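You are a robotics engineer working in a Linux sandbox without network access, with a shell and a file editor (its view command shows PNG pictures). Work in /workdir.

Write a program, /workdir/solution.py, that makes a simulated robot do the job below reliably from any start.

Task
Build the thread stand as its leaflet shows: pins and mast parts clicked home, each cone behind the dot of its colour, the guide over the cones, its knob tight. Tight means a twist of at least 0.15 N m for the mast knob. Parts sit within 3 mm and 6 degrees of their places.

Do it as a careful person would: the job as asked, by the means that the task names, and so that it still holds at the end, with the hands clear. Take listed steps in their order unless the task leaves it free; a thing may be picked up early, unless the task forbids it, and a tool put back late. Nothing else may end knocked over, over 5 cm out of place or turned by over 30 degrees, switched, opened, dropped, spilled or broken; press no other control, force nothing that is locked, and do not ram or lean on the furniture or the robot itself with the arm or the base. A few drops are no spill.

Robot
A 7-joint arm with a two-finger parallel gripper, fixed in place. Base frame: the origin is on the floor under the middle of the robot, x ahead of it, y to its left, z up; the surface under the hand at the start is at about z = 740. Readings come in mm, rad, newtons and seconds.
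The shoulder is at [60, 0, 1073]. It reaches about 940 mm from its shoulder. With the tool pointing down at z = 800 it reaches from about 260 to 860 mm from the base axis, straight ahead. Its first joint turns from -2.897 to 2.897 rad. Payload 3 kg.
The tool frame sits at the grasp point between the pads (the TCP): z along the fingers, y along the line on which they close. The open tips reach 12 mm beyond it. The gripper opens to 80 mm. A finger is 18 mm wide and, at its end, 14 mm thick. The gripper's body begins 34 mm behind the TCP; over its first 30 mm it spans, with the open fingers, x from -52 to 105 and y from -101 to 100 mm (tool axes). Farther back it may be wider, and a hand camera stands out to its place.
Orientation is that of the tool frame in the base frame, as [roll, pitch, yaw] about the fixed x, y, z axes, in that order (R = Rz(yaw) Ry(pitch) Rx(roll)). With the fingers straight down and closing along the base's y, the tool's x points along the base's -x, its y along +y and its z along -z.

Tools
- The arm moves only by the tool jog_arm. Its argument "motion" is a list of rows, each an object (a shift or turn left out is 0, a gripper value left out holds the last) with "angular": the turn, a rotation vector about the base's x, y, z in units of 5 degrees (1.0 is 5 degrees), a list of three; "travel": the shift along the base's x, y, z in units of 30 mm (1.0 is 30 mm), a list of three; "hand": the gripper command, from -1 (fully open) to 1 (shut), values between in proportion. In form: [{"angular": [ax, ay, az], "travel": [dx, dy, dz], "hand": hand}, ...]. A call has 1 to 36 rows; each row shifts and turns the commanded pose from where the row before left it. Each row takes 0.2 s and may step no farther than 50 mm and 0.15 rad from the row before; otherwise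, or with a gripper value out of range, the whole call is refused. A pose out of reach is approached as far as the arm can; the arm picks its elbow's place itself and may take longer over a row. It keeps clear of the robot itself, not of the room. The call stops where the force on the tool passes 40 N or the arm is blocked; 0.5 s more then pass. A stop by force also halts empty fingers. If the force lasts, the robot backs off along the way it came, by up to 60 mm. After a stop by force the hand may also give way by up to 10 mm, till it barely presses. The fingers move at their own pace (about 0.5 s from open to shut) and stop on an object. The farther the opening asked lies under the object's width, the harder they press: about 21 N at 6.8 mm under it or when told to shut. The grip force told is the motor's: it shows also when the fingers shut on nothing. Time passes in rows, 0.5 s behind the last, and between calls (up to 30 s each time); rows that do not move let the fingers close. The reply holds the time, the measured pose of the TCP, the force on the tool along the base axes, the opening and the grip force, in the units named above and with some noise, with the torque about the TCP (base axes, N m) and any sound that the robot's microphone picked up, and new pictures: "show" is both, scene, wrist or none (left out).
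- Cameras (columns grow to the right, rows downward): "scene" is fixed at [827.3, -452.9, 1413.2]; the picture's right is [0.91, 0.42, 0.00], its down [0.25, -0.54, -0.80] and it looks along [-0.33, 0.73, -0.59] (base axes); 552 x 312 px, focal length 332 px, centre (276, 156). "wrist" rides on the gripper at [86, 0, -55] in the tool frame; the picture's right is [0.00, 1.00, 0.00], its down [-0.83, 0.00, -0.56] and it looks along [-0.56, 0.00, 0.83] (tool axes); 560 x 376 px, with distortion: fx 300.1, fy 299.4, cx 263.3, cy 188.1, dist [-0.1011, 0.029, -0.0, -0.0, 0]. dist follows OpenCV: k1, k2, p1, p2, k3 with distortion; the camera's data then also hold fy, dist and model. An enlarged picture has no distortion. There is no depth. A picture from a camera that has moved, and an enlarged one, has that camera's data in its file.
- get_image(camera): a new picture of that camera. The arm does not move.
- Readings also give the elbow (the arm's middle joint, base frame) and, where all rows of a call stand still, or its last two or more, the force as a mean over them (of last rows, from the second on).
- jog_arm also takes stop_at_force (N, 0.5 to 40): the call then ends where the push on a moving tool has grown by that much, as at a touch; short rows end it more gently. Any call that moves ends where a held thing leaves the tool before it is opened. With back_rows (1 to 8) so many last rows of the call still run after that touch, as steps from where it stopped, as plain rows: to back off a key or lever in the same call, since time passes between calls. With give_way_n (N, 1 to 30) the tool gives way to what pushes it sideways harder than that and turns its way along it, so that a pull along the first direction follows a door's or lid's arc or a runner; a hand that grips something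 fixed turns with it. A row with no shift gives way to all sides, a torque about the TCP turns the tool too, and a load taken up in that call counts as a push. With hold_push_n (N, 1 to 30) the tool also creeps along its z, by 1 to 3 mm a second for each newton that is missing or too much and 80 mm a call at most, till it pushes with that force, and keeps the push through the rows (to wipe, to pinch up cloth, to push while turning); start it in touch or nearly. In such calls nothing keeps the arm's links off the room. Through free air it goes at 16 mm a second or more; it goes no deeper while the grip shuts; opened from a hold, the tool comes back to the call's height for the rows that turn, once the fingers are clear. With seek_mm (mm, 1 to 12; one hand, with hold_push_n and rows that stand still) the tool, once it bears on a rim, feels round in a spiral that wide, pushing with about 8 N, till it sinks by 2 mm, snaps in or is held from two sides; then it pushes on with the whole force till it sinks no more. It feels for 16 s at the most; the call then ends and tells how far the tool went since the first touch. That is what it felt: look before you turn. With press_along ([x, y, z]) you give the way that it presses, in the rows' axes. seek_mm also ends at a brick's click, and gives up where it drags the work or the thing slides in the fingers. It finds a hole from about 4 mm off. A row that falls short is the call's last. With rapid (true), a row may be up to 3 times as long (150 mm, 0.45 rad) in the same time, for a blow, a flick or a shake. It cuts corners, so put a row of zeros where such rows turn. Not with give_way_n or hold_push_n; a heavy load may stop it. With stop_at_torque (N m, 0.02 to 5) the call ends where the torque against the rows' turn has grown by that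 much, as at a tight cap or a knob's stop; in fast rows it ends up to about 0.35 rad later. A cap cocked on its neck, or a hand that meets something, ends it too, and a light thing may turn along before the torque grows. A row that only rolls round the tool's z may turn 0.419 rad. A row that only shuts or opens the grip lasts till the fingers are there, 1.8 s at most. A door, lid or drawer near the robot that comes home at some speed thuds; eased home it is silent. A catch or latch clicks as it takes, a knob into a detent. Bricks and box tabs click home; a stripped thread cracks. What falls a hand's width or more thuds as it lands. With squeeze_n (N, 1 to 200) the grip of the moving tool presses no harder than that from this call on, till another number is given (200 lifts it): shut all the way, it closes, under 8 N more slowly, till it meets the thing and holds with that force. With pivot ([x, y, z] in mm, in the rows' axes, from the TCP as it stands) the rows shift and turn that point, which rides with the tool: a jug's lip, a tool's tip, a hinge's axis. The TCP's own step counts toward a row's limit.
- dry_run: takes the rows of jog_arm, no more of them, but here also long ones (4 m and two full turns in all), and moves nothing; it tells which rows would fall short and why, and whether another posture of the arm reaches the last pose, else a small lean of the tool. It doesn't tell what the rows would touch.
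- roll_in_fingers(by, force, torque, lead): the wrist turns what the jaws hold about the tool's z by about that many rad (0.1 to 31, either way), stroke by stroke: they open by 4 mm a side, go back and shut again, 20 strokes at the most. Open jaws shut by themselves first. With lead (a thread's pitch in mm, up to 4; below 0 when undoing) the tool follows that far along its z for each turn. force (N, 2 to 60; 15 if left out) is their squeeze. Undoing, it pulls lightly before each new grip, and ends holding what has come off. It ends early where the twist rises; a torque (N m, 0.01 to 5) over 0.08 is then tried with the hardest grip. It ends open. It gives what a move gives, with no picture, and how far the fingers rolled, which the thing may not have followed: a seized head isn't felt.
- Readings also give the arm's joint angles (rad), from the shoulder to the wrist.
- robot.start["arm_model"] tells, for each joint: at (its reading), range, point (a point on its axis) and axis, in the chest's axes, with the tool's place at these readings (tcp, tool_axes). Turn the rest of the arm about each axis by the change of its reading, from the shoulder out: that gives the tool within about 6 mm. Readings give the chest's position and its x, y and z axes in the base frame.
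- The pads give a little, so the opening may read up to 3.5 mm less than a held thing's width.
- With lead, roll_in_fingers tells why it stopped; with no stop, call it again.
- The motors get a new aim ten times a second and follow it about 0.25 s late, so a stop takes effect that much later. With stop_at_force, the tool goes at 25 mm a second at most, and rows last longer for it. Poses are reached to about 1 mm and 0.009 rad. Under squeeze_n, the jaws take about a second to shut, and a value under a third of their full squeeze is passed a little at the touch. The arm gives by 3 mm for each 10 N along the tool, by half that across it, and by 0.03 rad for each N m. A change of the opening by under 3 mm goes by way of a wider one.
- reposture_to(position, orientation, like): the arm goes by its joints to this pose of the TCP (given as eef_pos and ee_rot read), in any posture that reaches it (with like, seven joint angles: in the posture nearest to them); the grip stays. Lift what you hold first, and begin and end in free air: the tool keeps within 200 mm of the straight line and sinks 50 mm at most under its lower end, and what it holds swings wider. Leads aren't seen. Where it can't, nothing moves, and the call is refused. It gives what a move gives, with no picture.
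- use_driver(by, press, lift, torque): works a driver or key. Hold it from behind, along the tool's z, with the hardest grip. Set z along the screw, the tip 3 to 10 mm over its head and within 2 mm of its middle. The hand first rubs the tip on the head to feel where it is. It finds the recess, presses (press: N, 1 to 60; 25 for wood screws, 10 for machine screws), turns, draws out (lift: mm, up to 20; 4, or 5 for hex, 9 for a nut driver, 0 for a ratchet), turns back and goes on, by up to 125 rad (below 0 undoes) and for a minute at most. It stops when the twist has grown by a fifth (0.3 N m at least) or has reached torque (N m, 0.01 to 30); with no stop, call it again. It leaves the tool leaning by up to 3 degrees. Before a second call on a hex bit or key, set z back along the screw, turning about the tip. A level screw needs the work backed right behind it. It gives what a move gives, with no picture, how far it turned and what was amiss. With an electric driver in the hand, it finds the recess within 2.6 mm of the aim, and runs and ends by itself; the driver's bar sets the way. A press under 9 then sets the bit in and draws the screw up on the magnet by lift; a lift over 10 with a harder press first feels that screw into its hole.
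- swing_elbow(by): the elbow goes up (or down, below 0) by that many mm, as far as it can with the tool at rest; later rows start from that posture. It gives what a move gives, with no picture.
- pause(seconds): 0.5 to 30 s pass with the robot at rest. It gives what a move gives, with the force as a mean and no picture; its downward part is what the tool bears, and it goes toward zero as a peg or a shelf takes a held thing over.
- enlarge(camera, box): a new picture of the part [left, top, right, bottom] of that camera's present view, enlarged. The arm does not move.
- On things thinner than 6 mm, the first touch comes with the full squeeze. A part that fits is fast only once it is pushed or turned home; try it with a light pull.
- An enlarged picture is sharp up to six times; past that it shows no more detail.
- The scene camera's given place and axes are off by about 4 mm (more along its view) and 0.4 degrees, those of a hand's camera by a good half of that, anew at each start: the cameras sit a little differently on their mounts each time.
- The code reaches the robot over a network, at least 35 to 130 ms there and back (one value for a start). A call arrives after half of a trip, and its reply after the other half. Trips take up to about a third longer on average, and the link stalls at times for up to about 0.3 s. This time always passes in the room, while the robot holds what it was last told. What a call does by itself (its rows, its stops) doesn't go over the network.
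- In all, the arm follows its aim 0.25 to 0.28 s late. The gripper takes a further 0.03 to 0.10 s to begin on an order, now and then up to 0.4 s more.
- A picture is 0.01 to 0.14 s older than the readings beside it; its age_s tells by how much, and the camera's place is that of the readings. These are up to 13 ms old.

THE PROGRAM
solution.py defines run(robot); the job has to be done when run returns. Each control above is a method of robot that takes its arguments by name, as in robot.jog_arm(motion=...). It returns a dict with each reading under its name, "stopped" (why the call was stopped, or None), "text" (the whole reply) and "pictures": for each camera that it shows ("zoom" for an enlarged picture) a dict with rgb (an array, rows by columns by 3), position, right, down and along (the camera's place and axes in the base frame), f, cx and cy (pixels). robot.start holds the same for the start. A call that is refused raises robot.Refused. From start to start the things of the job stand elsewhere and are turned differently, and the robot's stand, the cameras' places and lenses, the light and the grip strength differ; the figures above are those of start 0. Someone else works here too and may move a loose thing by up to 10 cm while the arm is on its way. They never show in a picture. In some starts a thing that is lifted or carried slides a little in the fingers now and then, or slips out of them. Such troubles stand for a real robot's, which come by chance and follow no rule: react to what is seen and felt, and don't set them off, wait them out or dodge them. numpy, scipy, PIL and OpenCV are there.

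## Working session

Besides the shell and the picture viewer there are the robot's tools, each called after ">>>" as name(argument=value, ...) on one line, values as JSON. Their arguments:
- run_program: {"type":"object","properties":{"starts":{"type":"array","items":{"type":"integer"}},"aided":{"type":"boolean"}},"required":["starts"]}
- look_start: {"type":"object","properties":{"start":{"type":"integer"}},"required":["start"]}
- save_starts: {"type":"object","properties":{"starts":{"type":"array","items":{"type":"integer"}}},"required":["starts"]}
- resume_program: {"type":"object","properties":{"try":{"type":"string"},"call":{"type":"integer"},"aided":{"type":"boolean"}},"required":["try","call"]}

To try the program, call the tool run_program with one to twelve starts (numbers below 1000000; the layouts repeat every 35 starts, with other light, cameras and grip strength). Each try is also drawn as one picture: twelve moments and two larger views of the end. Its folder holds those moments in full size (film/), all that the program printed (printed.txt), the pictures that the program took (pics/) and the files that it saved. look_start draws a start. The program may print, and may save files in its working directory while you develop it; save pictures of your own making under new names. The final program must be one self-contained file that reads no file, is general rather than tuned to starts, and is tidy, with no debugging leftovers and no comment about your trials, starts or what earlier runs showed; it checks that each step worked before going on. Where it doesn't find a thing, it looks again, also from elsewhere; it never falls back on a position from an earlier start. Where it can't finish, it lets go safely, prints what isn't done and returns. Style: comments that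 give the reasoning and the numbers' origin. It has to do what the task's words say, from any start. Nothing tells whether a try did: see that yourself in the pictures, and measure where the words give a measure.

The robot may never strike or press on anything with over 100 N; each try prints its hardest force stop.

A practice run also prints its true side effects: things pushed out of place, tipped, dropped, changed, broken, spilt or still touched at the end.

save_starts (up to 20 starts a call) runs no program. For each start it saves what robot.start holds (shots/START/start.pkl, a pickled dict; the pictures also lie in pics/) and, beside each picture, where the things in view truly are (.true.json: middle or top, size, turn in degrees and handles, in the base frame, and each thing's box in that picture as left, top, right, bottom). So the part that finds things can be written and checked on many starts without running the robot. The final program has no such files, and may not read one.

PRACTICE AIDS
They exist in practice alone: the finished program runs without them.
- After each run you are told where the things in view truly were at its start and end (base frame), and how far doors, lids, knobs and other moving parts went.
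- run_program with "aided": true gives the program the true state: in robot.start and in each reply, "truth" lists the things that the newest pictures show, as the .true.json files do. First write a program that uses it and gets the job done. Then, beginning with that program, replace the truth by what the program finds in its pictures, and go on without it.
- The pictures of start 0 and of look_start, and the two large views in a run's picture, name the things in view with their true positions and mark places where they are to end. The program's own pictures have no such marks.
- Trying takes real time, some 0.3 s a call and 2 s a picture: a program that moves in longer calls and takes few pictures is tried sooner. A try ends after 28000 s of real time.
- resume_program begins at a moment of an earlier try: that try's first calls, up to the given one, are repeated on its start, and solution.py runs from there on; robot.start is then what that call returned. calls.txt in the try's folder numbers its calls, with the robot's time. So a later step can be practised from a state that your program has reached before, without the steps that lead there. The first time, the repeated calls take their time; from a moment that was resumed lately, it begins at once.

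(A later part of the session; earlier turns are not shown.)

```bash
cd /workdir; cat src/e_plate.py src/f_world.py src/g_find.py
```

```text
def find_plate(view, before=None, built=()):
    """The plate's pose by its row of four dots with the row of four holes behind it, or None.

    What is built on it covers the holes; then its pose before tells which way round it is.
    """
    middle = view.on_level(view.size / 2, PLATE_TOP)
    corner = middle - (450, 450, 0)
    image, valid = view.plan_view(corner, (900, 900), 1.0)
    # A closing a little wider than a dot paints dots and holes over with the plate's white.
    ground = cv2.morphologyEx(image, cv2.MORPH_CLOSE, cv2.getStructuringElement(cv2.MORPH_ELLIPSE, (21, 21)))
    marks = (((image + 8) / (ground + 8)).min(2) < 0.76) & valid
    _, _, stats, centres = cv2.connectedComponentsWithStats(marks.astype(np.uint8))
    # Holes (71 mm2) and dots (154 mm2) are round spots; blur may widen or thin them.
    area, extent = stats[:, cv2.CC_STAT_AREA], stats[:, 2:4].max(1)
    spots = np.c_[centres[:, ::-1], 0 * area][(area > 25) & (area < 330) & (extent ** 2 < 2.4 * area)] + corner
    pattern = np.array([(x, y, 0) for y in (DOT_ROW, 0) for x in PIN_PLACES] + [(0, MAST_ROW, 0)], float)
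    guesses = []
    for a, b in np.argwhere(np.abs(np.linalg.norm(spots[:, None] - spots, axis=2) - 198) < 6):
        axes = turn(Z, bearing(spots[b] - spots[a]))
        T = pose((spots[a] + spots[b]) / 2 - DOT_ROW * axes[:, 1], axes)
        hits = np.linalg.norm(carry(T, pattern)[:, None] - spots, axis=2).min(1) < 4
        if hits.sum() >= 6 or before is not None and hits[:4].all() and angle(axes[:, 0], before[:3, 0]) < 60:
            view.screen = [Thing(thing.shape, T @ np.linalg.inv(before) @ thing.T) for thing in built]
            guesses.append(refine(PLATE, T, [view], (10, 10, 3, 0.1, 0.1, 5)))
    T, quality = max(guesses, key=lambda guess: guess[1], default=(None, 0))
    return T if quality > 0.55 else None


def calibrate(views, plate):
    """The camera's mount and the plate's pose that fit pictures of the plate from several sides."""
    mount = np.zeros(6)
    # The task puts the camera about 2.5 mm and 0.25 degrees off; the plate lies level.
    slack = np.r_[[3.0] * 3, [0.005] * 3, [20.0] * 3, [0.003, 0.003, 0.2]]
    poses = [refine(PLATE, search(PLATE, [plate], lattice(*[np.arange(-10, 11.0)] * 2, [0]), [view])[0][1],
                    [view], (5, 5, 3, 1, 1, 2))[0] for view in views]
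    for reach in (1.0, 1.0, 0.7, 0.5):
        matches = [(view, *view.match(PLATE, T, reach)) for view, T in zip(views, poses)]

        def misfit(change):
            T = nudged(plate, change[6:], np.zeros(3))
            errors = [(change + np.r_[mount, np.zeros(6)]) / slack * 0.5]
            for view, points, found, normals, strength in matches:
                view.remount(mount + change[:6])
                error = ((view.project(carry(T, points)) - found) * normals).sum(1) / view.scale(T[:3, 3])
                errors.append(error * np.sqrt(strength))
            return np.concatenate(errors)

        change = least_squares(misfit, np.zeros(12), loss="soft_l1", f_scale=0.4, x_scale=slack).x
        misfit(change)
        mount, plate = mount + change[:6], nudged(plate, change[6:], np.zeros(3))
        poses = [plate] * len(views)
    return mount, plate


def colours(points, views):
    """The middle colour at these points over all views that show them."""
    seen = [view.sample(view.rgb, view.project(points))[view.shows(view.project(points))] for view in views]
    return np.median(np.vstack(seen), 0)


def find_board(plate, views):
    """The board lies under the plate and square to it, where brown inside its rim meets wood outside."""
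    guess = shifted(plate, Z * (BOARD_TOP - plate[2, 3]))
    rim = BOARD.creases[BOARD.creases[:, 2] == 0]
    outward = np.sign(rim[:, :3]) * (1 - np.abs(rim[:, 3:])) * (3, 3, 0)
    shifts = lattice(np.arange(-120, 121, 3.0), np.arange(-75, 76, 3.0), [0])
    score = np.zeros(len(shifts))
    for view in views:
        inner, outer = (view.project(carry(guess, rim[:, :3] + k * outward + shifts[:, None])) for k in (-1, 1))
        brown = view.paint("brown")
        score += ((view.sample(brown, inner) - view.sample(brown, outer)) * view.shows(inner) * view.shows(outer)).sum(1)
    return refine(BOARD, guess @ pose(shifts[score.argmax()]), views, (3, 3, 0.1, 0.01, 0.01, 1), reach=(2, 2))[0]


def find_rack(rack, board, views, known):
    """A pale rack stands on the board and along it, where nothing else does; None if it doesn't show."""
    places = lattice(*[np.arange(a, b, 2.5) for a, b in zip(BOARD.low - rack.low, BOARD.high - rack.high)][:2], [0])
    shifts = places @ board[:3, :3].T
    cores = carry(board, rack.core) + shifts[:, None]
    shifts = shifts[np.min([thing.distance(cores) for thing in known], (0, 2)) > 5]
    fits = [refine(rack, guess, views, (3, 3, 0.1, 0.01, 0.01, 1), reach=(4, 3, 1.5, 1))
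            for _, guess in search(rack, [board], shifts, views, keep=12, peaks=12)]
    # The long rack laid over the short one fits but for one end, which then isn't pale.
    T, quality = max(fits, key=lambda fit: fit[1] * coloured(rack, fit[0], views) ** 3, default=(None, 0))
    return T if quality > 0.3 else None


def find_leaflet(plate, views):
    """The leaflet stands behind the plate and faces it."""
    poses = [pose(carry(plate, (0, 200, BENCH + 3 - plate[2, 3])), plate[:3, :3] @ turn(Z, yaw) @ turn(X, -LEAFLET_LEAN))
             for yaw in np.arange(-24, 25, 2)]
    shifts = lattice(np.arange(-180, 181, 6.0), np.arange(-90, 121, 6.0), [0]) @ plate[:3, :3].T
    return max((refine(LEAFLET, T, views, (9, 9, 0.1, 0.1, 0.1, 3), reach=(6, 4, 3, 2))
                for _, T in search(LEAFLET, poses, shifts, views, blur=4, keep=3)), key=lambda fit: fit[1])[0]


def hue(points, views):
    _, red, green = views[0].tone(colours(points, views))
    return bearing((red, green))


class Thing:
    """A shape at a pose. doubt: how far off that pose may be."""

    def __init__(self, shape, T, doubt=0.0):
        self.shape, self.T, self.doubt = shape, T, doubt
        self.hue = None    # of a cone's thread

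    @property
    def middle(self):
        return carry(self.T, self.shape.middle)

    def meets(self, low, high):
        """Whether its bounding box reaches into that one."""
        half = np.abs(self.T[:3, :3]) @ (self.shape.high - self.shape.low) / 2
        return bool((self.middle + half > low).all() and (self.middle - half < high).all())

    def distance(self, points):
        return self.shape.distance((points - self.T[:3, 3]) @ self.T[:3, :3])


def block(T, low, high, doubt=0.0):
    return Thing(Shape(boxes=[(low, high)], edged=False), T, doubt)


# The hand's body, the plug and the camera on it, and the wrist: low corner, high corner, room to keep.
HAND = [((-33, -102, -100), (33, 102, -34), 4), ((-53, -35, -110), (-33, 35, -45), 5),
        ((33, -32, -110), (107, 32, -44), 6), ((-60, -60, -260), (60, 60, -100), 15)]
HAND_SKIN = np.vstack([np.insert(box_skin(low, high, 9 + room / 2), 3, room, 1) for low, high, room in HAND])


def hand_skin(opening, load=None):
    """Points on the hand and on what it holds, in the tool frame, each with the room that it needs."""
    points = [box_skin(low, high, 5) for low, high in finger_boxes(opening)]
    if load is not None:
        points.append(carry(load.T, load.shape.skin()))
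    return np.vstack([np.insert(np.vstack(points), 3, 1.0, 1), HAND_SKIN])


def rooms(T, skin, things):
    """For each thing, how much more room than it needs the hand has with the tool at T, up to 20."""
    points = carry(T, skin[:, :3])
    low, high = points.min(0) - 40, points.max(0) + 40
    return np.array([min(20, (thing.distance(points) - skin[:, 3]).min() - thing.doubt) if thing.meets(low, high)
                     else 20 for thing in things])


def room(T, skin, things):
    return rooms(T, skin, things).min(initial=20)


def route(start, goal, skin, things):
    """Poses that lead to the goal: straight if that is free, else over the top at the lowest free height."""
    ends = [(T[:3, 3], rooms(T, skin, things) - 1) for T in (start, goal)]

    def free(A, B, upright):
        for T in between(A, B, 15):
            # The hand may be close to a thing at either end; on its way it gains room, up to 12.
            need = np.min([np.minimum(at_end, 1) if upright else at_end + 0.2 * np.linalg.norm(T[:3, 3] - end)
                           for end, at_end in ends], 0)
            if not reachable(T, 3) or (rooms(T, skin, things) < np.minimum(need, 12)).any():
                return False
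        return True

    if free(start, goal, False):
        return [goal]
    top = max(start[2, 3], goal[2, 3])
    for z in np.arange(top, max(top + 70, 1200), 25):
        up, over = (shifted(T, Z * (z - T[2, 3])) for T in (start, goal))
        if free(up, over, False) and free(start, up, True) and free(over, goal, True):
            return [up, over, goal]
    return None


def hidden(points, eye, things):
    """Which of the points the things hide from the eye."""
    covered = np.zeros(len(points), bool)
    if len(points):
        rays = points + np.r_[1.5:180:4, 190:300:20][:, None, None] * unit(eye - points)
        low, high = rays[[0, -1]].min((0, 1)), rays[[0, -1]].max((0, 1))
        for thing in things:
            if thing.meets(low, high):
                covered |= (thing.distance(rays) < -0.3).any(0)
    return covered


CONVINCING = 0.42   # real parts show over half of their edges, chance likenesses under a third


def ground(points, floors):
    """The height of what lies under the points: bench, board, plate or rack."""
    height = np.full(points.shape[:-1], BENCH)
    for floor in floors:
        local = carry(np.linalg.inv(floor.T), points)[..., :2]
        height[box_distance(local, floor.shape.low[:2], floor.shape.high[:2]) < 0] = floor.T[2, 3] + floor.shape.height
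    return height


def leanings(part, T, floors):
    """A small part may lie half on an edge of the board, which is 9 thick: the tilts that this allows at T."""
    if part not in (CAP, HOLDER, KNOB):
        return []
    downhill = lattice((-1, 0, 1), (-1, 0, 1), [0]) @ floors[1].T[:3, :3].T
    heights = ground(T[:3, 3] + downhill * (part.high[0] + 15), floors)
    slope = -(heights - heights.mean()) @ downhill
    if np.ptp(heights) < 1:
        return []
    return [turn(np.cross(Z, way), np.degrees(np.arcsin(9 / (share * part.high[0]))))
            for way in downhill if way.any() and angle(way, slope) < 50 for share in (1.0, 1.35, 2.0)]


def propped(part, T, floors):
    """A toppled part's turn when it lies across a step: the slope that brings its middle lowest."""
    way = unit(T[:3, 2] * (1, 1, 0))
    along = np.linspace(-0.5, 0.5, 21) * part.height
    slopes = np.arange(-30, 31, 2.0)
    heights = ground(carry(T, part.middle) + np.outer(along, way), floors) - np.outer(np.tan(np.radians(slopes)), along)
    return turn(np.cross(way, Z), slopes[np.argmin(heights.max(1) + 0.01 * np.abs(slopes))]) @ T[:3, :3]


def rests(part, axes, toppled):
    """The ways in which a part may rest on level ground."""
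    if toppled:
        # In steps that move its ends by about 4 mm.
        yaws = np.linspace(0, 360, 4 * int(0.2 * part.size), endpoint=False)
        ways = [turn(Z, yaw) @ turn(X, tilt) for tilt in part.lies for yaw in (yaws if tilt < 180 else [0])]
    elif part is GUIDE:
        ways = [turn(Z, yaw) for yaw in range(0, 360, 5)]
    else:
        ways = [turn(Z, yaw) for yaw in range(0, 90, 30 if part.sides else 90)]
    return [axes @ R for R in ways]


def centred(part, middle, ways):
    return [pose(middle - R @ part.middle, R) for R in ways]


def coloured(part, T, views):
    """The share of the part's body that has its colour, over the views that show it."""
    core = carry(T, part.core)
    shares = [[]]
    for view in views:
        pixels = view.project(core)
        pixels = pixels[view.shows(pixels) & ~hidden(core, view.eye, view.screen)]
        shares.append(view.sample(view.paint(part.paint), pixels) if part.paint else np.ones(len(pixels)))
    shares = np.concatenate(shares)
    return shares.mean() if len(shares) > 8 else 0.0


def discover(part, views, spots, floors, known, count, toppled=False):
    """Up to count parts of a kind that the views show around the spots (30 mm apart) and that aren't known yet."""
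    floors = floors if toppled else floors[:3]    # what stands at a rack stands in it
    ways = rests(part, floors[1].T[:3, :3], toppled)
    cell = lattice(*[np.linspace(-15, 15, 7 if part is GUIDE else 11)] * 2, [0])
    if not part.paint:
        views = [view.unexplained([thing for thing in known if thing is not floors[0]]) for view in views]
    guesses = []
    for spot in spots if ways and count > 0 else ():
        middles = spot + cell
        middles[:, 2] = ground(middles, floors) + (carry(pose(axes=ways[0]), part.middle - part.hull)[:, 2]).max()
        near = [view for view in views if view.shows(view.project(middles)).mean() > 0.5]
        fills = [view.sample(view.paint(part.paint), view.project(middles)) if part.paint else np.ones(1)
                 for view in near]
        # The plate is as white as the guide, and too small to hold it unseen.
        if not near or np.max(fills) < 0.6 or part is GUIDE and middles[:, 2].max() > PLATE_TOP:
            continue
        free = [k for k, view in enumerate(near) if not hidden(middles[::10], view.eye, known).all()]
        if free and np.mean([fills[k] for k in free], 0).max() > 0.5:
            poses = centred(part, spot, ways)
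            if not toppled:
                poses += centred(part, spot, leanings(part, pose(spot), floors))
            elif np.ptp(ground(spot + cell * part.height / 30, floors)) > 1:
                poses += centred(part, spot, [propped(part, T, floors) for T in poses if abs(T[2, 2]) < 0.9])
            guesses += search(part, poses, cell, [near[k] for k in free], keep=1, floors=floors)

    def vacant(T, things):
        # Core points lie 3 mm inside the part, so they can't be right next to another thing.
        return all((thing.distance(carry(T, part.core)) < 2).mean() < 0.25 for thing in things)

    for view in views:
        view.screen = known
    tried, fits = [], []
    for _, T in sorted(guesses, key=lambda guess: -guess[0]):
        guess = Thing(part, T)
        if len(tried) < 2 * count + 5 and vacant(T, known) and all(np.linalg.norm(guess.middle - p) > 7 for p in tried):
            tried.append(guess.middle)
            near = [view for view in views if view.shows(view.project(carry(T, part.core))).mean() > 0.3]
            fits.append(locate(guess, near, floors, span=4))
    things = []
    for T, quality in sorted(fits, key=lambda fit: -fit[1]):
        if len(things) < count and quality > CONVINCING and vacant(T, known + things):
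            things.append(Thing(part, T, 2.0))
    return things


def locate(thing, views, floors=(), span=6.0):
    """A part's exact pose within span of where it is thought to be, and how well that fits the views.

    A picture says little about range, so a pose that rests level on the floors (or, without any, keeps
    its height) is preferred to a freely fitted one, which has to fit clearly better.
    """
    part, T = thing.shape, thing.T
    tilt = angle(T[:3, 2], Z)
    rest = min([0] + part.lies, key=lambda rest: abs(rest - tilt))
    level = swing(T[:3, 2], turn(Z, bearing(T[:3, 2])) @ turn(Y, rest) @ Z) @ T[:3, :3]
    if rest == 0 and part in (PIN, MAST, EXTENSION):
        floors = ()    # a rack or the stand holds it
    steps = np.arange(-span, span + 0.1, 1.0)
    shifts = lattice(steps, steps, [0])

    def fits(guesses, slack):
        return [refine(part, guess, views, slack, reach=(2, 1.5, 1, 0.7, 0.5)) for guess in guesses]

    def best_places(ways, **options):
        return [guess for _, guess in search(part, centred(part, thing.middle, ways), shifts, views,
                                             blur=0.8, floors=floors, **options)]

    # Thin steel looks much the same anywhere along the line of sight, so several places are tried.
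    guesses = best_places([level], peaks=1 if part.paint else 3) + ([] if floors else centred(part, thing.middle, [level]))
    best = max(fits(guesses, (4, 4, 0.01, 0.01, 0.01, 10)), key=lambda fit: fit[1], default=(T, 0.0))
    if floors:
        guesses = [T, best[0]] + best_places([T[:3, :3]] if rest else leanings(part, T, floors), keep=2)
        aslant = max(fits(guesses, (4, 4, 2, 10, 10, 10)), key=lambda fit: fit[1])
        if aslant[1] > best[1] + 0.07:
            best = aslant
    return best[0], best[1] * (coloured(part, best[0], views) > 0.5)


def telling(part, T, views, way):
    """The evidence for a pose from those edges alone that a slide along the way moves: its ends, not its sides."""
    total = 0.0
    for view in views:
        points, found, normals, strength = view.match(part, T, 0.7)
        pixels = view.project(carry(T, points))
        across = (unit(view.project(carry(T, points) + way) - pixels) * normals).sum(1)
        error = ((found - pixels) * normals).sum(1) / view.scale(carry(T, part.middle))
        total += across ** 2 @ (strength / (1 + (error / 0.6) ** 4) - 0.5)
    return total


def held(load, tool, views):
    """Where a part now sits in the fingers, in the tool frame, or None if it doesn't show there.

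    The flat pads centre it and keep its axis in their plane. In that plane it can swing, and slide
    under its weight. A shift along the camera's line of sight wouldn't show, so none is fitted.
    """
    part = load.shape
    axis = unit(load.T[:3, 2] * (1, 0, 1))
    frame = pose(carry(load.T, part.grip) * (1, 0, 1), np.c_[np.cross(Y, axis), Y, axis])
    spin = bearing(frame[:3, :3].T @ load.T[:3, 0])
    R = turn(Z, spin - wrap(spin, 90))
    views = [view.within(tool @ frame) for view in views]

    def fit(T, slide, swing=0.3):
        return refine(part, T, views, (0.01, 0.3, slide, 0.3, swing, 1), reach=(1.5, 1, 0.7, 0.5), about=part.grip)

    before = fit(pose(-R @ part.grip, R), 0.01)[0]
    down = unit(-(tool @ frame)[2, :3] * (1, 0, 1))
    slid = max(0.0, frame[:3, 3] @ frame[:3, :3] @ down)
    # Most often it hasn't moved since the last look: a slide has to win by two edge points.
    slide = max(np.arange(-slid - 6, 34 - slid, 0.7),
                key=lambda by: telling(part, shifted(before, by * down), views, down) - min(abs(by), 2))
    best = fit(shifted(before, slide * down), 1)
    swings = [nudged(before, np.radians([0, 0, 0, 0, by, 0]), part.grip) for by in range(-48, 49, 2)]
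    for _, T in search(part, swings, np.outer(np.arange(-3, 21), down), views, blur=0.8, keep=2, peaks=2):
        swung = fit(T, 2, 3)
        # Faint steel fits a slight swing about as well as none.
        if swung[1] > best[1] + (0.12 if part.paint else 0.25):
            best = swung
    return frame @ best[0] if best[1] > 0.3 else None
```

```bash
cd /workdir; cat src/h_plan.py src/j_bench.py; cat dev/hooks.py dev/dv.py dev/build.py dev/sub.py
```

```text
class Seat:
    """Where a part belongs.

    on: the thing that takes it; offset: its final place in that thing's frame; depth: how far above that
    it first meets the thing; push: the force that seats it; fall: how far it may slide by itself, down a pin.
    """

    def __init__(self, on, offset, depth, push=0.0, fall=0.0, axes=np.eye(3)):
        self.on, self.offset, self.depth, self.push, self.fall = on, pose(offset, axes), depth, push, fall

    @property
    def T(self):
        return self.on.T @ self.offset


class Step:
    """One part of the stand: its seat, the part as it will sit there, and for a cone the dot it goes behind."""

    def __init__(self, part, seat, dot=None):
        self.part, self.seat, self.dot = part, seat, dot
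        self.thing = Thing(part, seat.T, 0.5)


def spins(part):
    return range(0, 360, 360 // part.sides if part.sides else 15)


def grasps(thing, floors):
    """Tool poses that take a part, each as (cost, pose, spin and pitch on the part); upright and deep is cheap."""
    part = thing.shape
    tips = lattice((-9, 0, 9), np.outer((1, -1), part.width / 2 + np.array([0, 10, 21])).ravel(), [12])
    line = carry(thing.T, lattice([part.grip[0]], [part.grip[1]], np.arange(0.5, part.height)))
    for spin in (90, 270) if part is GUIDE else spins(part):
        for pitch in range(-70, 71, 5):
            R = thing.T[:3, :3] @ tool_axes(spin, pitch)
            tilt, sideways = angle(R[:, 2], -Z), abs(90 - angle(R[:, 1], Z))
            if tilt > 62 or sideways > 25:
                continue
            # The hand pitches about the lower half of its pads, and rises till its tips clear the ground.
            T = pose(carry(thing.T, part.grip - 6 * Z) - 6 * R[:, 2], R)
            around_tips = carry(T, tips)[:, None] + lattice((-2, 2), (-2, 2), [0])
            T = shifted(T, Z * max(0.0, (ground(around_tips, floors) + 2.0 - around_tips[..., 2]).max()))
            on_pad = carry(np.linalg.inv(T), line)
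            contact = ((np.abs(on_pad[:, 0]) < 9) & (np.abs(on_pad[:, 2] - 1.5) < 10.5)).sum()
            if contact >= 5 and reachable(T):
                yield 0.6 * abs(pitch) + 0.5 * tilt + sideways + 4 * max(0, 10 - contact), T, spin, pitch


def plan_release(load, seat, things, roll):
    """The best (cost, tool pose) at which to let go of the load at its seat, or None."""
    part = load.shape
    if part is KNOB and seat.push and angle(load.T[:3, 2], -Z) > 8:
        return None    # it is turned about the tool's axis
    skin = hand_skin(part.width + 10)
    options = []
    for spin in spins(part):
        T = seat.T @ pose(axes=turn(Z, spin)) @ np.linalg.inv(load.T)
        if reachable(T) and reachable(shifted(T, Z * (seat.depth + 40))):
            # Room to roll either way is worth more than a short way; the knob needs it for its strokes.
            options.append((0.02 * abs(wrist_roll(T) - roll) + 0.2 * max(0, abs(wrist_roll(T) - 45) - 110), T))
    best = None
    for cost, T in sorted(options, key=lambda option: option[0]):
        if best and cost >= best[0]:
            break
        for fall in np.arange(0, seat.fall + 1, 3.0):
            spare = room(shifted(T, Z * fall), skin, things)
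            if spare >= 0:
                if all(room(shifted(T, Z * up), skin, things) >= 0 for up in np.arange(fall + 15, seat.depth + 40, 15)):
                    total = cost + 0.3 * fall + (0 if seat.fall > 5 else max(0, 4 - spare))
                    if not best or total < best[0]:
                        best = total, shifted(T, Z * fall)
                break
    return best


APPROACH = 55.0   # the hand's last look is from this far back along its fingers


def backed(T, by=APPROACH):
    return shifted(T, -by * T[:3, 2])


def plan_grasp(thing, seat, floors, others, roll, avoid=(), least=0.0):
    """The best (tool pose, opening) to take a part so that it can then be put on its seat, or None.

    avoid: tool poses that have failed; least: the room that the hand must have to spare.
    """
    part = thing.shape
    exact = [Thing(part, thing.T)] + floors
    releases, best = {}, None
    options = [(cost + 0.03 * abs(wrist_roll(T) - roll) + 30 * any(np.abs(T - bad)[:3, :3].max() < 0.3 for bad in avoid),
                T, spin, pitch) for cost, T, spin, pitch in grasps(thing, floors)]
    for cost, T, spin, pitch in sorted(options, key=lambda option: option[0]):
        if best and cost >= best[0]:
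            break
        if part is KNOB and seat.push and pitch or not reachable(backed(T)) or not reachable(shifted(T, 40 * Z)):
            continue
        for gap, penalty in ((14, 0), (8, 8)):
            skin = hand_skin(part.width + gap)
            way = [backed(T, by) for by in (0, 15, 35, APPROACH)] + [shifted(T, Z * up) for up in (20, 40)]
            if room(T, skin, exact) < 0 or room(T, skin, others) < least:
                continue
            spare = min(room(U, skin, others) for U in way)
            key = (spin if part is GUIDE else 0, pitch)
            if spare >= least and key not in releases:
                releases[key] = plan_release(Thing(part, np.linalg.inv(T) @ thing.T), seat, floors + others, roll)
            if spare >= least and releases[key]:
                total = cost + penalty + 2.5 * max(0, 8 - spare) + releases[key][0]
                if not best or total < best[0]:
                    best = total, T, part.width + gap
    return best and best[1:]


class Bench:
    """What is known of the things on the bench, and the looking that keeps it true."""

    def __init__(self, arm):
        self.arm = arm
        self.plate = self.board = None
        self.frame = None             # the plate's pose as first found: x runs along the bench
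        self.extent = [-410, 440]     # of the board and the loose parts along it
        self.floors = [block(pose(Z * BENCH), (-2000, -2000, -99), (2000, 2000, 0))]
        self.fixed, self.loose, self.built = [], [], []
        self.dots = []
        self.load = None    # what the fingers hold, in the tool frame

    def things(self, but=None):
        return [thing for thing in self.floors + self.fixed + self.loose + self.built if thing is not but]

    def bounds(self):
        """Walls may stand at the bench's ends: the hand goes no farther along it than the kit makes it."""
        places = [carry(np.linalg.inv(self.frame), thing.middle)[0] for thing in self.loose]
        self.extent = [min(places + self.extent), max(places + self.extent)]
        return [block(self.frame, (-2000, -900, -99), (self.extent[0] - 120, 900, 900)),
                block(self.frame, (self.extent[1] + 120, -900, -99), (2000, 900, 900))]

    def travel(self, goal, opening=None, step=45.0):
        way = route(self.arm.T, goal, hand_skin(max(self.arm.opening, opening or 0), self.load), self.things())
        if way is None:
            raise Trouble("no free way")
        self.arm.move(*way, opening=opening, step=step if len(way) == 1 else 45.0)

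    def go_see(self, points, distance, dip, apart=()):
        """Take the camera to where it sees the points well, along a line apart from the given ones."""
        arm, target = self.arm, points.mean(0)
        options = []
        for heading, steep in lattice(range(0, 360, 15), range(dip - 32, min(dip + 17, 90), 8)):
            T = arm.facing(target, heading, steep, distance)
            if reachable(T):
                eye = arm.camera(T).eye
                options.append((abs(steep - dip) + 0.06 * abs(wrist_roll(T) - wrist_roll(arm.T))
                                + 80 * hidden(points, eye, self.fixed + self.built + self.floors[2:]).mean()
                                + sum(max(0, 40 - angle(target - eye, line)) for line in apart), T))
        # The hand keeps over the tallest loose part, wherever that may have been put.
        cover = block(pose(Z * (BOARD_TOP + MAST.height)), (-2000, -2000, -99), (2000, 2000, 0))
        opening = None if self.load else 80
        obstacles, skin = self.things() + self.bounds() + [cover], hand_skin(opening or arm.opening, self.load)
        failures = 0
        for _, T in sorted(options, key=lambda option: option[0]):
            if failures < 4 and room(T, skin, obstacles) > 5:
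                try:
                    return self.travel(T, opening)
                except Trouble:
                    failures += 1
        raise Trouble("no place to look from")

    def look_at(self, thing, margin=14):
        return self.arm.look(around(thing.shape, thing.T, margin), self.things(but=thing))

    def find_plate(self):
        """Sweep the hand camera round, starting where the scene camera is aimed."""
        arm = self.arm
        scene = Camera(arm.robot.start["pictures"]["scene"], np.zeros(6))
        aim = bearing(scene.on_level(scene.size / 2, BENCH) - SHOULDER)
        arm.move(shifted(arm.T, Z * max(0, BENCH + 320 - arm.place[2])))
        for by, radius in [(by, radius) for radius in (570, 450, 660) for by in (0, -30, 30, -60, 60)]:
            T = arm.facing(SHOULDER * (1, 1, 0) + turn(Z, aim + by) @ X * radius + Z * PLATE_TOP, aim + by, 70, 410)
            if reachable(T):
                arm.move(T)
                view = arm.look()
                plate = find_plate(view)
                if plate is not None:
                    return plate, view
        raise Trouble("the base plate is not to be seen")

    def overview(self, dip=80):
        """Wide pictures of the whole bench within reach."""
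        views = []
        for x, y in ((-130, -90), (-370, -90), (-370, 130), (-130, 130), (130, 130), (390, 130), (390, -90), (130, -90)):
            try:
                self.go_see(carry(self.frame, [(x, y, -20)]), 400, dip)
                views.append(self.arm.look())
            except Trouble:
                continue
        return views

    def survey(self):
        """Find the plate, true the camera on it, then find everything else."""
        arm = self.arm
        T, first = self.find_plate()
        self.frame = T
        close = []
        for by, dip, distance in ((0, 88, 260), (55, 60, 300), (0, 48, 330), (-55, 60, 300)):
            goal = arm.facing(T[:3, 3], bearing(T[:3, 1]) + by, dip, distance)
            if reachable(goal, 5) and not arm.follow([goal]):
                close.append(arm.look(around(PLATE, T, 5)))
        # Until the leaflet is placed, the hand keeps above its height behind the plate.
        self.fixed = [block(T, (-900, 130, -99), (900, 900, 235))]
        views = [first] + self.overview()
        marks = carry(T, PLATE.creases[:, :3])
        arm.mount, T = calibrate(close + [view for view in views if view.shows(view.project(marks)).mean() > 0.8], T)
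        arm.white = colours(carry(T, lattice(np.arange(-120, 121, 20), [25], [0])), views)
        for view in views:
            view.remount(arm.mount)
            view.white = arm.white
        self.dots = [hue(carry(T, lattice(x + np.arange(-3, 4), [DOT_ROW], [0])), views) for x in PIN_PLACES]
        self.plate, self.board = Thing(PLATE, T), Thing(BOARD, find_board(T, views))
        self.floors += [self.board, self.plate]
        # The leaflet's stand fills the room under its slanted face.
        self.fixed = [block(find_leaflet(T, views), LEAFLET.low, LEAFLET.high + 90 * Y, 8.0)]
        self.take_stock(views, self.spots(), [part for part in PARTS if part.paint])
        self.stock_racks(views)
        if any(self.missing(part) for part in PARTS):
            self.take_stock(views + self.overview(dip=64), self.spots(), PARTS)

    def stock_racks(self, views):
        """Steel is faint from afar, but its racks aren't. Each slot gets a close look before it is emptied."""
        for rack, part in ((PIN_RACK, PIN), (MAST_RACK, EXTENSION)):
            T = find_rack(rack, self.board.T, views, self.floors[2:])
            if T is not None:
                self.floors.append(Thing(rack, T, 1.0))
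                for foot in (T @ pose(X * slot) for slot in rack.slots):
                    there = [thing for thing in self.loose if thing.distance(foot[:3, 3] + 50 * Z) < 3]
                    if there and there[0].shape is MAST:
                        there[0].T = shifted(foot, 3 * Z)   # it hangs on its shoulder
                    elif not there and self.missing(part):
                        self.loose.append(Thing(part, foot, 2.0))

    def find_stand(self):
        """The plate lies loose: find it afresh by its dots, and with it all that is built on it."""
        for distance in (400, 480):
            self.go_see(carry(self.plate.T, lattice(PIN_PLACES, [DOT_ROW], [0])), distance, 60)
            T = find_plate(self.arm.look(), self.plate.T, self.built)
            if T is not None:
                motion = T @ np.linalg.inv(self.plate.T)
                if np.abs(carry(motion, around(PLATE, self.plate.T, 0)) - around(PLATE, self.plate.T, 0)).max() > 2:
                    for thing in [self.plate] + self.built:
                        thing.T = motion @ thing.T
                return

    def free_places(self, part, axes, things):
        """The three freest places on the board for a part turned that way, as offsets from the board."""
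        hull = (part.hull - part.middle) @ axes.T
        spots = lattice(np.arange(-360, 361, 20.0), np.arange(-120, 121, 20.0), [-hull[:, 2].min()])
        spots = spots[box_distance(spots[:, None, :2] + hull[:, :2], BOARD.low[:2], BOARD.high[:2]).max(1) < -15]
        points = carry(self.board.T, spots[:, None] + hull)
        # Tall neighbours are in the way of the hand's body, which is 100 wider than the fingers.
        gaps = np.min([thing.distance(points).min(1) - 40 * (thing.middle[2] > BOARD_TOP + 30) for thing in things], 0)
        worth = np.minimum(gaps, 70) - 0.1 * np.abs(np.hypot(*points[:, 0, :2].T) - 560)
        for _ in range(3):
            best = worth.argmax()
            if gaps[best] > 20 and worth[best] > -99:
                yield spots[best] - axes @ part.middle
            worth[np.linalg.norm(spots - spots[best], axis=1) < 70] = -99

    def spots(self, centre=None, radius=0.0):
        spots = carry(self.frame, lattice(np.arange(-570, 601, 30.0), np.arange(-220, 350, 30.0), [0]))
        return spots if centre is None else spots[np.linalg.norm((spots - centre)[:, :2], axis=1) < radius]

    def dot_of(self, thing):
        """The number of the dot whose colour a cone has; None for other parts."""
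        return None if thing.hue is None else int(np.argmin(np.abs(wrap(thing.hue - np.array(self.dots)))))

    def missing(self, part):
        return part.count - sum(thing.shape is part for thing in self.loose + self.built)

    def take_stock(self, views, spots, parts, toppled=False):
        """Add the parts that are missing from the books and show in these views."""
        for part in parts:
            for thing in discover(part, views, spots, self.floors, self.things(), self.missing(part), toppled):
                self.loose.append(thing)
                if part is CONE:
                    thing.hue = hue(carry(thing.T, part.core), views)

    def look_around(self, centre, parts, toppled=False):
        """Look at a stretch of bench from three sides, for parts that are missing."""
        centre = np.r_[centre[:2], BOARD_TOP + 30]
        views = []
        for dip in (80, 56, 56):
            self.go_see(centre[None], 310, dip, [centre - view.eye for view in views])
            views.append(self.arm.look())
        self.take_stock(views, self.spots(centre, 190), parts)
        if toppled:
            self.take_stock(views, self.spots(centre, 190), parts, toppled)

    def hunt(self, part, last_seen):
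        """Look for a part that has gone: near where it was, then all over the bench."""
        if last_seen is not None:
            self.look_around(last_seen, [part], toppled=True)
        if self.missing(part):
            views = self.overview(dip=72)
            for toppled in (False, True):
                self.take_stock(views, self.spots(), [part], toppled)


# ---- development logging ----
import pickle, time as _time, traceback
_print=print; _TR=[]
def print(*a):
    if not _TR: _TR.append(open('trace.txt','w'))
    _print(*a,file=_TR[0],flush=True)
    if not str(a[0]).startswith(('  [','==')): _print(str(a[0])[:70],*a[1:])
_LOG=[]; _PICS={}; _JOB=[None]
np.set_printoptions(precision=1,suppress=True,linewidth=200)
def _pv(v):
    k=id(v.picture)
    if k not in _PICS:
        p=dict(v.picture); p['rgb']=cv2.imencode('.png',np.ascontiguousarray(v.rgb))[1]
        _PICS[k]=(len(_PICS),p,cv2.imencode('.png',v.clear)[1],v.picture)
    return dict(pic=_PICS[k][0],eye=v.eye,axes=v.axes,white=v.white,screen=[_pt(t) for t in v.screen])
def _name(sh):
    for n in 'PIN HOLDER CONE CAP MAST EXTENSION GUIDE KNOB PLATE BOARD LEAFLET PIN_RACK MAST_RACK'.split():
        if globals()[n] is sh: return n
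    return sh.boxes[0]
def _pt(t): return (_name(t.shape),t.T.copy(),t.doubt,t.hue)
def _say(*a): print('  [%d %.0fs]'%(_N[0],_JOB[0].arm.reply['time']),*a)
def _rel(p): return carry(np.linalg.inv(_JOB[0].bench.frame),p)
_TRUTH=[]
def _true(shape,middle):
    if not _TRUTH: return None
    key={'pin':'pin','cone holder':'holder','cone':'thread cone','cap':'cap','black mast':'black mast','mast extension':'extension','guide':'guide','knob':'knob'}[shape.name]
    c=[t for n,tr in _TRUTH[-2:][::-1] if n>=_N[0]-1 for t in tr if key in t['name']]
    if not c: return None
    t=min(c,key=lambda t:round(np.linalg.norm(t['centre']-middle)/3))
    return t if np.linalg.norm(t['centre']-middle)<40 else None
_N=[0]; _Q=[0]
_refine=refine
def refine(shape,T,views,slack,**k):
    r=_refine(shape,T,views,slack,**k); _Q.append(r[1])
    if slack[2]==0.05:
        _LOG.append(dict(k='target',n=_N[0],shape=_name(shape),T0=T.copy(),T=r[0],q=r[1],views=[_pv(v) for v in views]))
        _say('target',len(_LOG)-1,_name(shape),r[0][:3,3]-T[:3,3],'q%.2f'%r[1])
    return r
_locate=locate
_QUIET=[0]
def locate(thing,views,*a,**k):
    T,q=_locate(thing,views,*a,**k)
    if _QUIET[0]: _QUIET.append(q); return T,q
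    _LOG.append(dict(k='locate',n=_N[0],shape=_name(thing.shape),T0=thing.T.copy(),T=T,q=q,views=[_pv(v) for v in views]))
    _say('locate',len(_LOG)-1,_name(thing.shape),len(views),'q%.2f'%q,_rel(T[:3,3]),'d',T[:3,3]-thing.T[:3,3],'tilt %.1f'%angle(T[:3,2],Z),*_vs(thing.shape,T,np.eye(3)))
    return T,q
def _vs(shape,T,R):
    m=carry(T,shape.middle); t=_true(shape,m); _LOG[-1]['true']=t
    return () if t is None else ('TRUE',(t['centre']-m)@R,t['tilt'])
_held=held
def held(load,tool,views):
    _Q[:]=[0]; T=_held(load,tool,views)
    _LOG.append(dict(k='held',n=_N[0],shape=_name(load.shape),T0=load.T.copy(),T=T,tool=tool.copy(),q=list(_Q),views=[_pv(v) for v in views]))
    _say('held',len(_LOG)-1,'q%d/%d'%(100*_Q[1],100*max(_Q)),*(('NONE',) if T is None else ('foot',T[:3,3],'d',T[:3,3]-load.T[:3,3],'turn %.1f'%angle(T[:3,2],load.T[:3,2]))),'w%.1f'%_JOB[0].arm.opening,*_vs(load.shape,tool@(load.T if T is None else T),tool[:3,:3]))
    return T
_discover=discover
def discover(part,views,spots,floors,known,count,toppled=False):
    t=_time.time(); kn=[_pt(x) for x in known]; _QUIET[:]=[1]; r=_discover(part,views,spots,floors,known,count,toppled); qs=sorted(_QUIET[1:])[::-1][:count+3]; _QUIET[:]=[0]
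    if count>0:
        _LOG.append(dict(k='discover',n=_N[0],shape=_name(part),views=[_pv(v) for v in views],spots=spots,floors=[_pt(x) for x in floors],known=kn,count=count,toppled=toppled,found=[_pt(x) for x in r]))
        _say('discover',len(_LOG)-1,part.name,toppled,'%d/%d'%(len(r),count),[(*_rel(x.middle).round().astype(int).tolist(),round(angle(x.T[:3,2],Z))) for x in r],[round(100*q) for q in qs],'%.0fs'%(_time.time()-t))
    return r
_plan_grasp=plan_grasp
def plan_grasp(thing,seat,floors,others,roll,avoid=()):
    t=_time.time(); r=_plan_grasp(thing,seat,floors,others,roll,avoid)
    _LOG.append(dict(k='plan',n=_N[0],thing=_pt(thing),seat=(_pt(seat.on),seat.offset,seat.depth,seat.push,seat.fall),floors=[_pt(x) for x in floors],others=[_pt(x) for x in others],roll=roll,r=r))
    _say('plan',len(_LOG)-1,thing.shape.name,*(('NONE',) if not r else ('roll %.0f tilt %.0f pitch %.0f open %.0f'%(wrist_roll(r[0]),angle(r[0][:3,2],-Z),angle(r[0][:3,2],-thing.T[:3,2]),r[1]),)),'%.1fs'%(_time.time()-t))
    return r
_press=Arm.press
def _p(self,force,**k):
    r=_press(self,force,**k); L=_JOB[0].bench.load
    _say('press',force,k,'snap' if r else '','foot',_rel((self.T@L.T)[:3,3]),'F',np.array(self.reply['wrist_force']),self.reply['stopped'] or '')
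    return r
Arm.press=_p
class _Robot:
    def __init__(s,r): s._r=r; s.start=r.start; s.Refused=r.Refused
    def __getattr__(s,n):
        f=getattr(s._r,n)
        def g(**k):
            r=f(**k); _N[0]+=1
            t=r.get('text','')
            if r.get('truth') and n in ('enlarge','get_image'): _TRUTH.append((_N[0],r['truth']))
            if r.get('stopped') or 'heard' in t:
                _say('!',n,r.get('stopped'),t[t.find('heard'):][:60].split('\n')[0] if 'heard' in t else '','at',np.array(r.get('eef_pos',[])),'F',np.array(r.get('wrist_force',[])),'w',r.get('grip_width'))
            return r
        return g
_init=Job.__init__
def _i(self,robot): _init(self,robot); _JOB[0]=self
Job.__init__=_i
_fit=Job.fit
def _f(self,part,seat,colour=None):
    print('==',part.name,colour if colour is None else round(colour),'cpu %.0f'%_time.process_time()); r=_fit(self,part,seat,colour)
    if STOP_AFTER and len(self.bench.built)>=STOP_AFTER: raise Trouble('dev stop')
    return r
Job.fit=_f
STOP_AFTER=0
_run=run
def run(robot):
    try: _run(_Robot(robot))
    except Exception: print('CRASH',traceback.format_exc())
    j=_JOB[0]
    pickle.dump(dict(truth=_TRUTH,frame=j.bench.frame,log=_LOG,pics={i:(p,c) for i,p,c,_ in _PICS.values()},mount=j.arm.mount,plate=j.bench.plate and j.bench.plate.T,things=[_pt(t) for t in j.bench.things()]),open('log.pkl','wb'))
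import sys,pickle,glob,json,time; sys.path.insert(0,'/workdir/dev')
import os
os.system("rm -f /workdir/pics/a.png")
from mont import mont
for f in sorted(glob.glob('/workdir/src/[a-y]*.py')): exec(compile(open(f).read(),f,'exec'))
np.set_printoptions(precision=2,suppress=True,linewidth=170)
def uv(u,v,z): return np.array([(u+v)*.70711,(v-u)*.70711,z])
def touv(p): return np.round([(p[0]-p[1])*.70711,(p[0]+p[1])*.70711,p[2]],2)
def toolpose(r): return pose(r['eef_pos'],Rotation.from_euler('xyz',r['ee_rot']).as_matrix())
def draw(view,items,up=1,crop=None):
    im=np.clip(view.rgb*(235/max(1,np.percentile(view.rgb,99.7))),0,255).astype(np.uint8)
    im=cv2.resize(im,None,fx=up,fy=up,interpolation=cv2.INTER_CUBIC)
    for sh,T in items:
        _,px,_=view.outline(sh,T)
        for q,s in zip(px,view.shows(px)):
            if np.abs(q).max()<5000: cv2.circle(im,tuple(np.round(((q+.5)*up-.5)*16).astype(int)),14,(255,0,0) if s else (0,160,255),-1,cv2.LINE_AA,4)
    return im
def load(run):
    L=pickle.load(open(f'/workdir/runs/{run}/log.pkl','rb'))
    return L,{t:[View(p,L['mount'],T,o) for tag,p,T,o in L['log'] if tag==t] for t in ('first','cal','survey')}
STARTS=(2,4,5,7,9,10,11,13,15,16,17,19)
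def truth(s):
    out={}
    for f in glob.glob(f'/workdir/shots/{s%35}/pics/*.true.json'):
        for t in json.load(open(f))['things']: out[(t['name'],tuple(t['centre']))]=t
    return list(out.values())
def prep(s,run='011'):
    L,V=load(f'{run}_start{s}'); P=L['plate']
    extra=[v for v in V['survey']+V['first'] if v.shows(v.project(carry(P,PLATE.creases[:,:3]))).mean()>.8]
    m,P=calibrate(V['cal']+extra,P)
    views=V['survey']+V['first']
    white=colours(carry(P,lattice(np.arange(-120,121,20),[25],[0])),views)
    for v in views+V['cal']: v.remount(m); v.white=white
    return P,views,V['cal']
def ut(t):
    n,T,d,h=t; th=Thing(globals()[n] if isinstance(n,str) else Shape(boxes=[n],edged=False),T,d); th.hue=h; return th
class Run:
    def __init__(s,name):
        s.__dict__.update(pickle.load(open(glob.glob(f'/workdir/runs/{name}/log.pkl')[0],'rb')))
    def view(s,d):
        p,c=s.pics[d['pic']]; p=dict(p); p['rgb']=cv2.imdecode(p['rgb'],1)
        v=View(p,np.zeros(6)); v.eye,v.axes,v.white=d['eye'],d['axes'],d['white']; v.clear=cv2.imdecode(c,0); v.screen=[ut(t) for t in d['screen']]
        return v
    def views(s,i): return [s.view(d) for d in s.log[i]['views']]
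    def ims(s,i,up=1):
        e=s.log[i]; sh=globals()[e['shape']]
        if e['k']=='discover': return [draw(v,[(sh,t[1]) for t in e['found']],up) for v in s.views(i)]
        T=e['T'] if e['T'] is not None else e['T0']
        if e['k']=='held': T=e['tool']@T
        return [draw(v,[(sh,T)],up) for v in s.views(i)]
def show(name,idx,cols=3,scale=1):
    R=Run(name); ims=[];lab=[]
    for i in idx:
        x=R.ims(i); ims+=x; lab+=['%d %s %s'%(i,R.log[i]['k'],'NONE' if R.log[i].get('T',0) is None else '')]*len(x)
    mont(ims,'/workdir/pics/a.png',cols,lab,scale=scale)
def useat(s): on,off,depth,push,fall=s; S=Seat(ut(on),off[:3,3],depth,push,fall); return S
import glob,sys
src=''.join(open(f).read() for f in sorted(glob.glob('/workdir/src/[a-y]*.py')))
head=open('/workdir/src/0_head.txt').read() if glob.glob('/workdir/src/0_head.txt') else ''
for extra in sys.argv[1:]: src+='\n\n'+open(extra).read()
open('/workdir/solution.py','w').write(head+src.rstrip()+'\n')
def sub(f,a,b):
    f='/workdir/src/'+f if '/' not in f else f
    s=open(f).read(); assert s.count(a)==1,(f,a,s.count(a)); open(f,'w').write(s.replace(a,b))
def cut(f,a,b,new):
    f='/workdir/src/'+f if '/' not in f else f
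    s=open(f).read(); i=s.index(a); j=s.index(b,i+1) if b else len(s); open(f,'w').write(s[:i]+new+s[j:])
```

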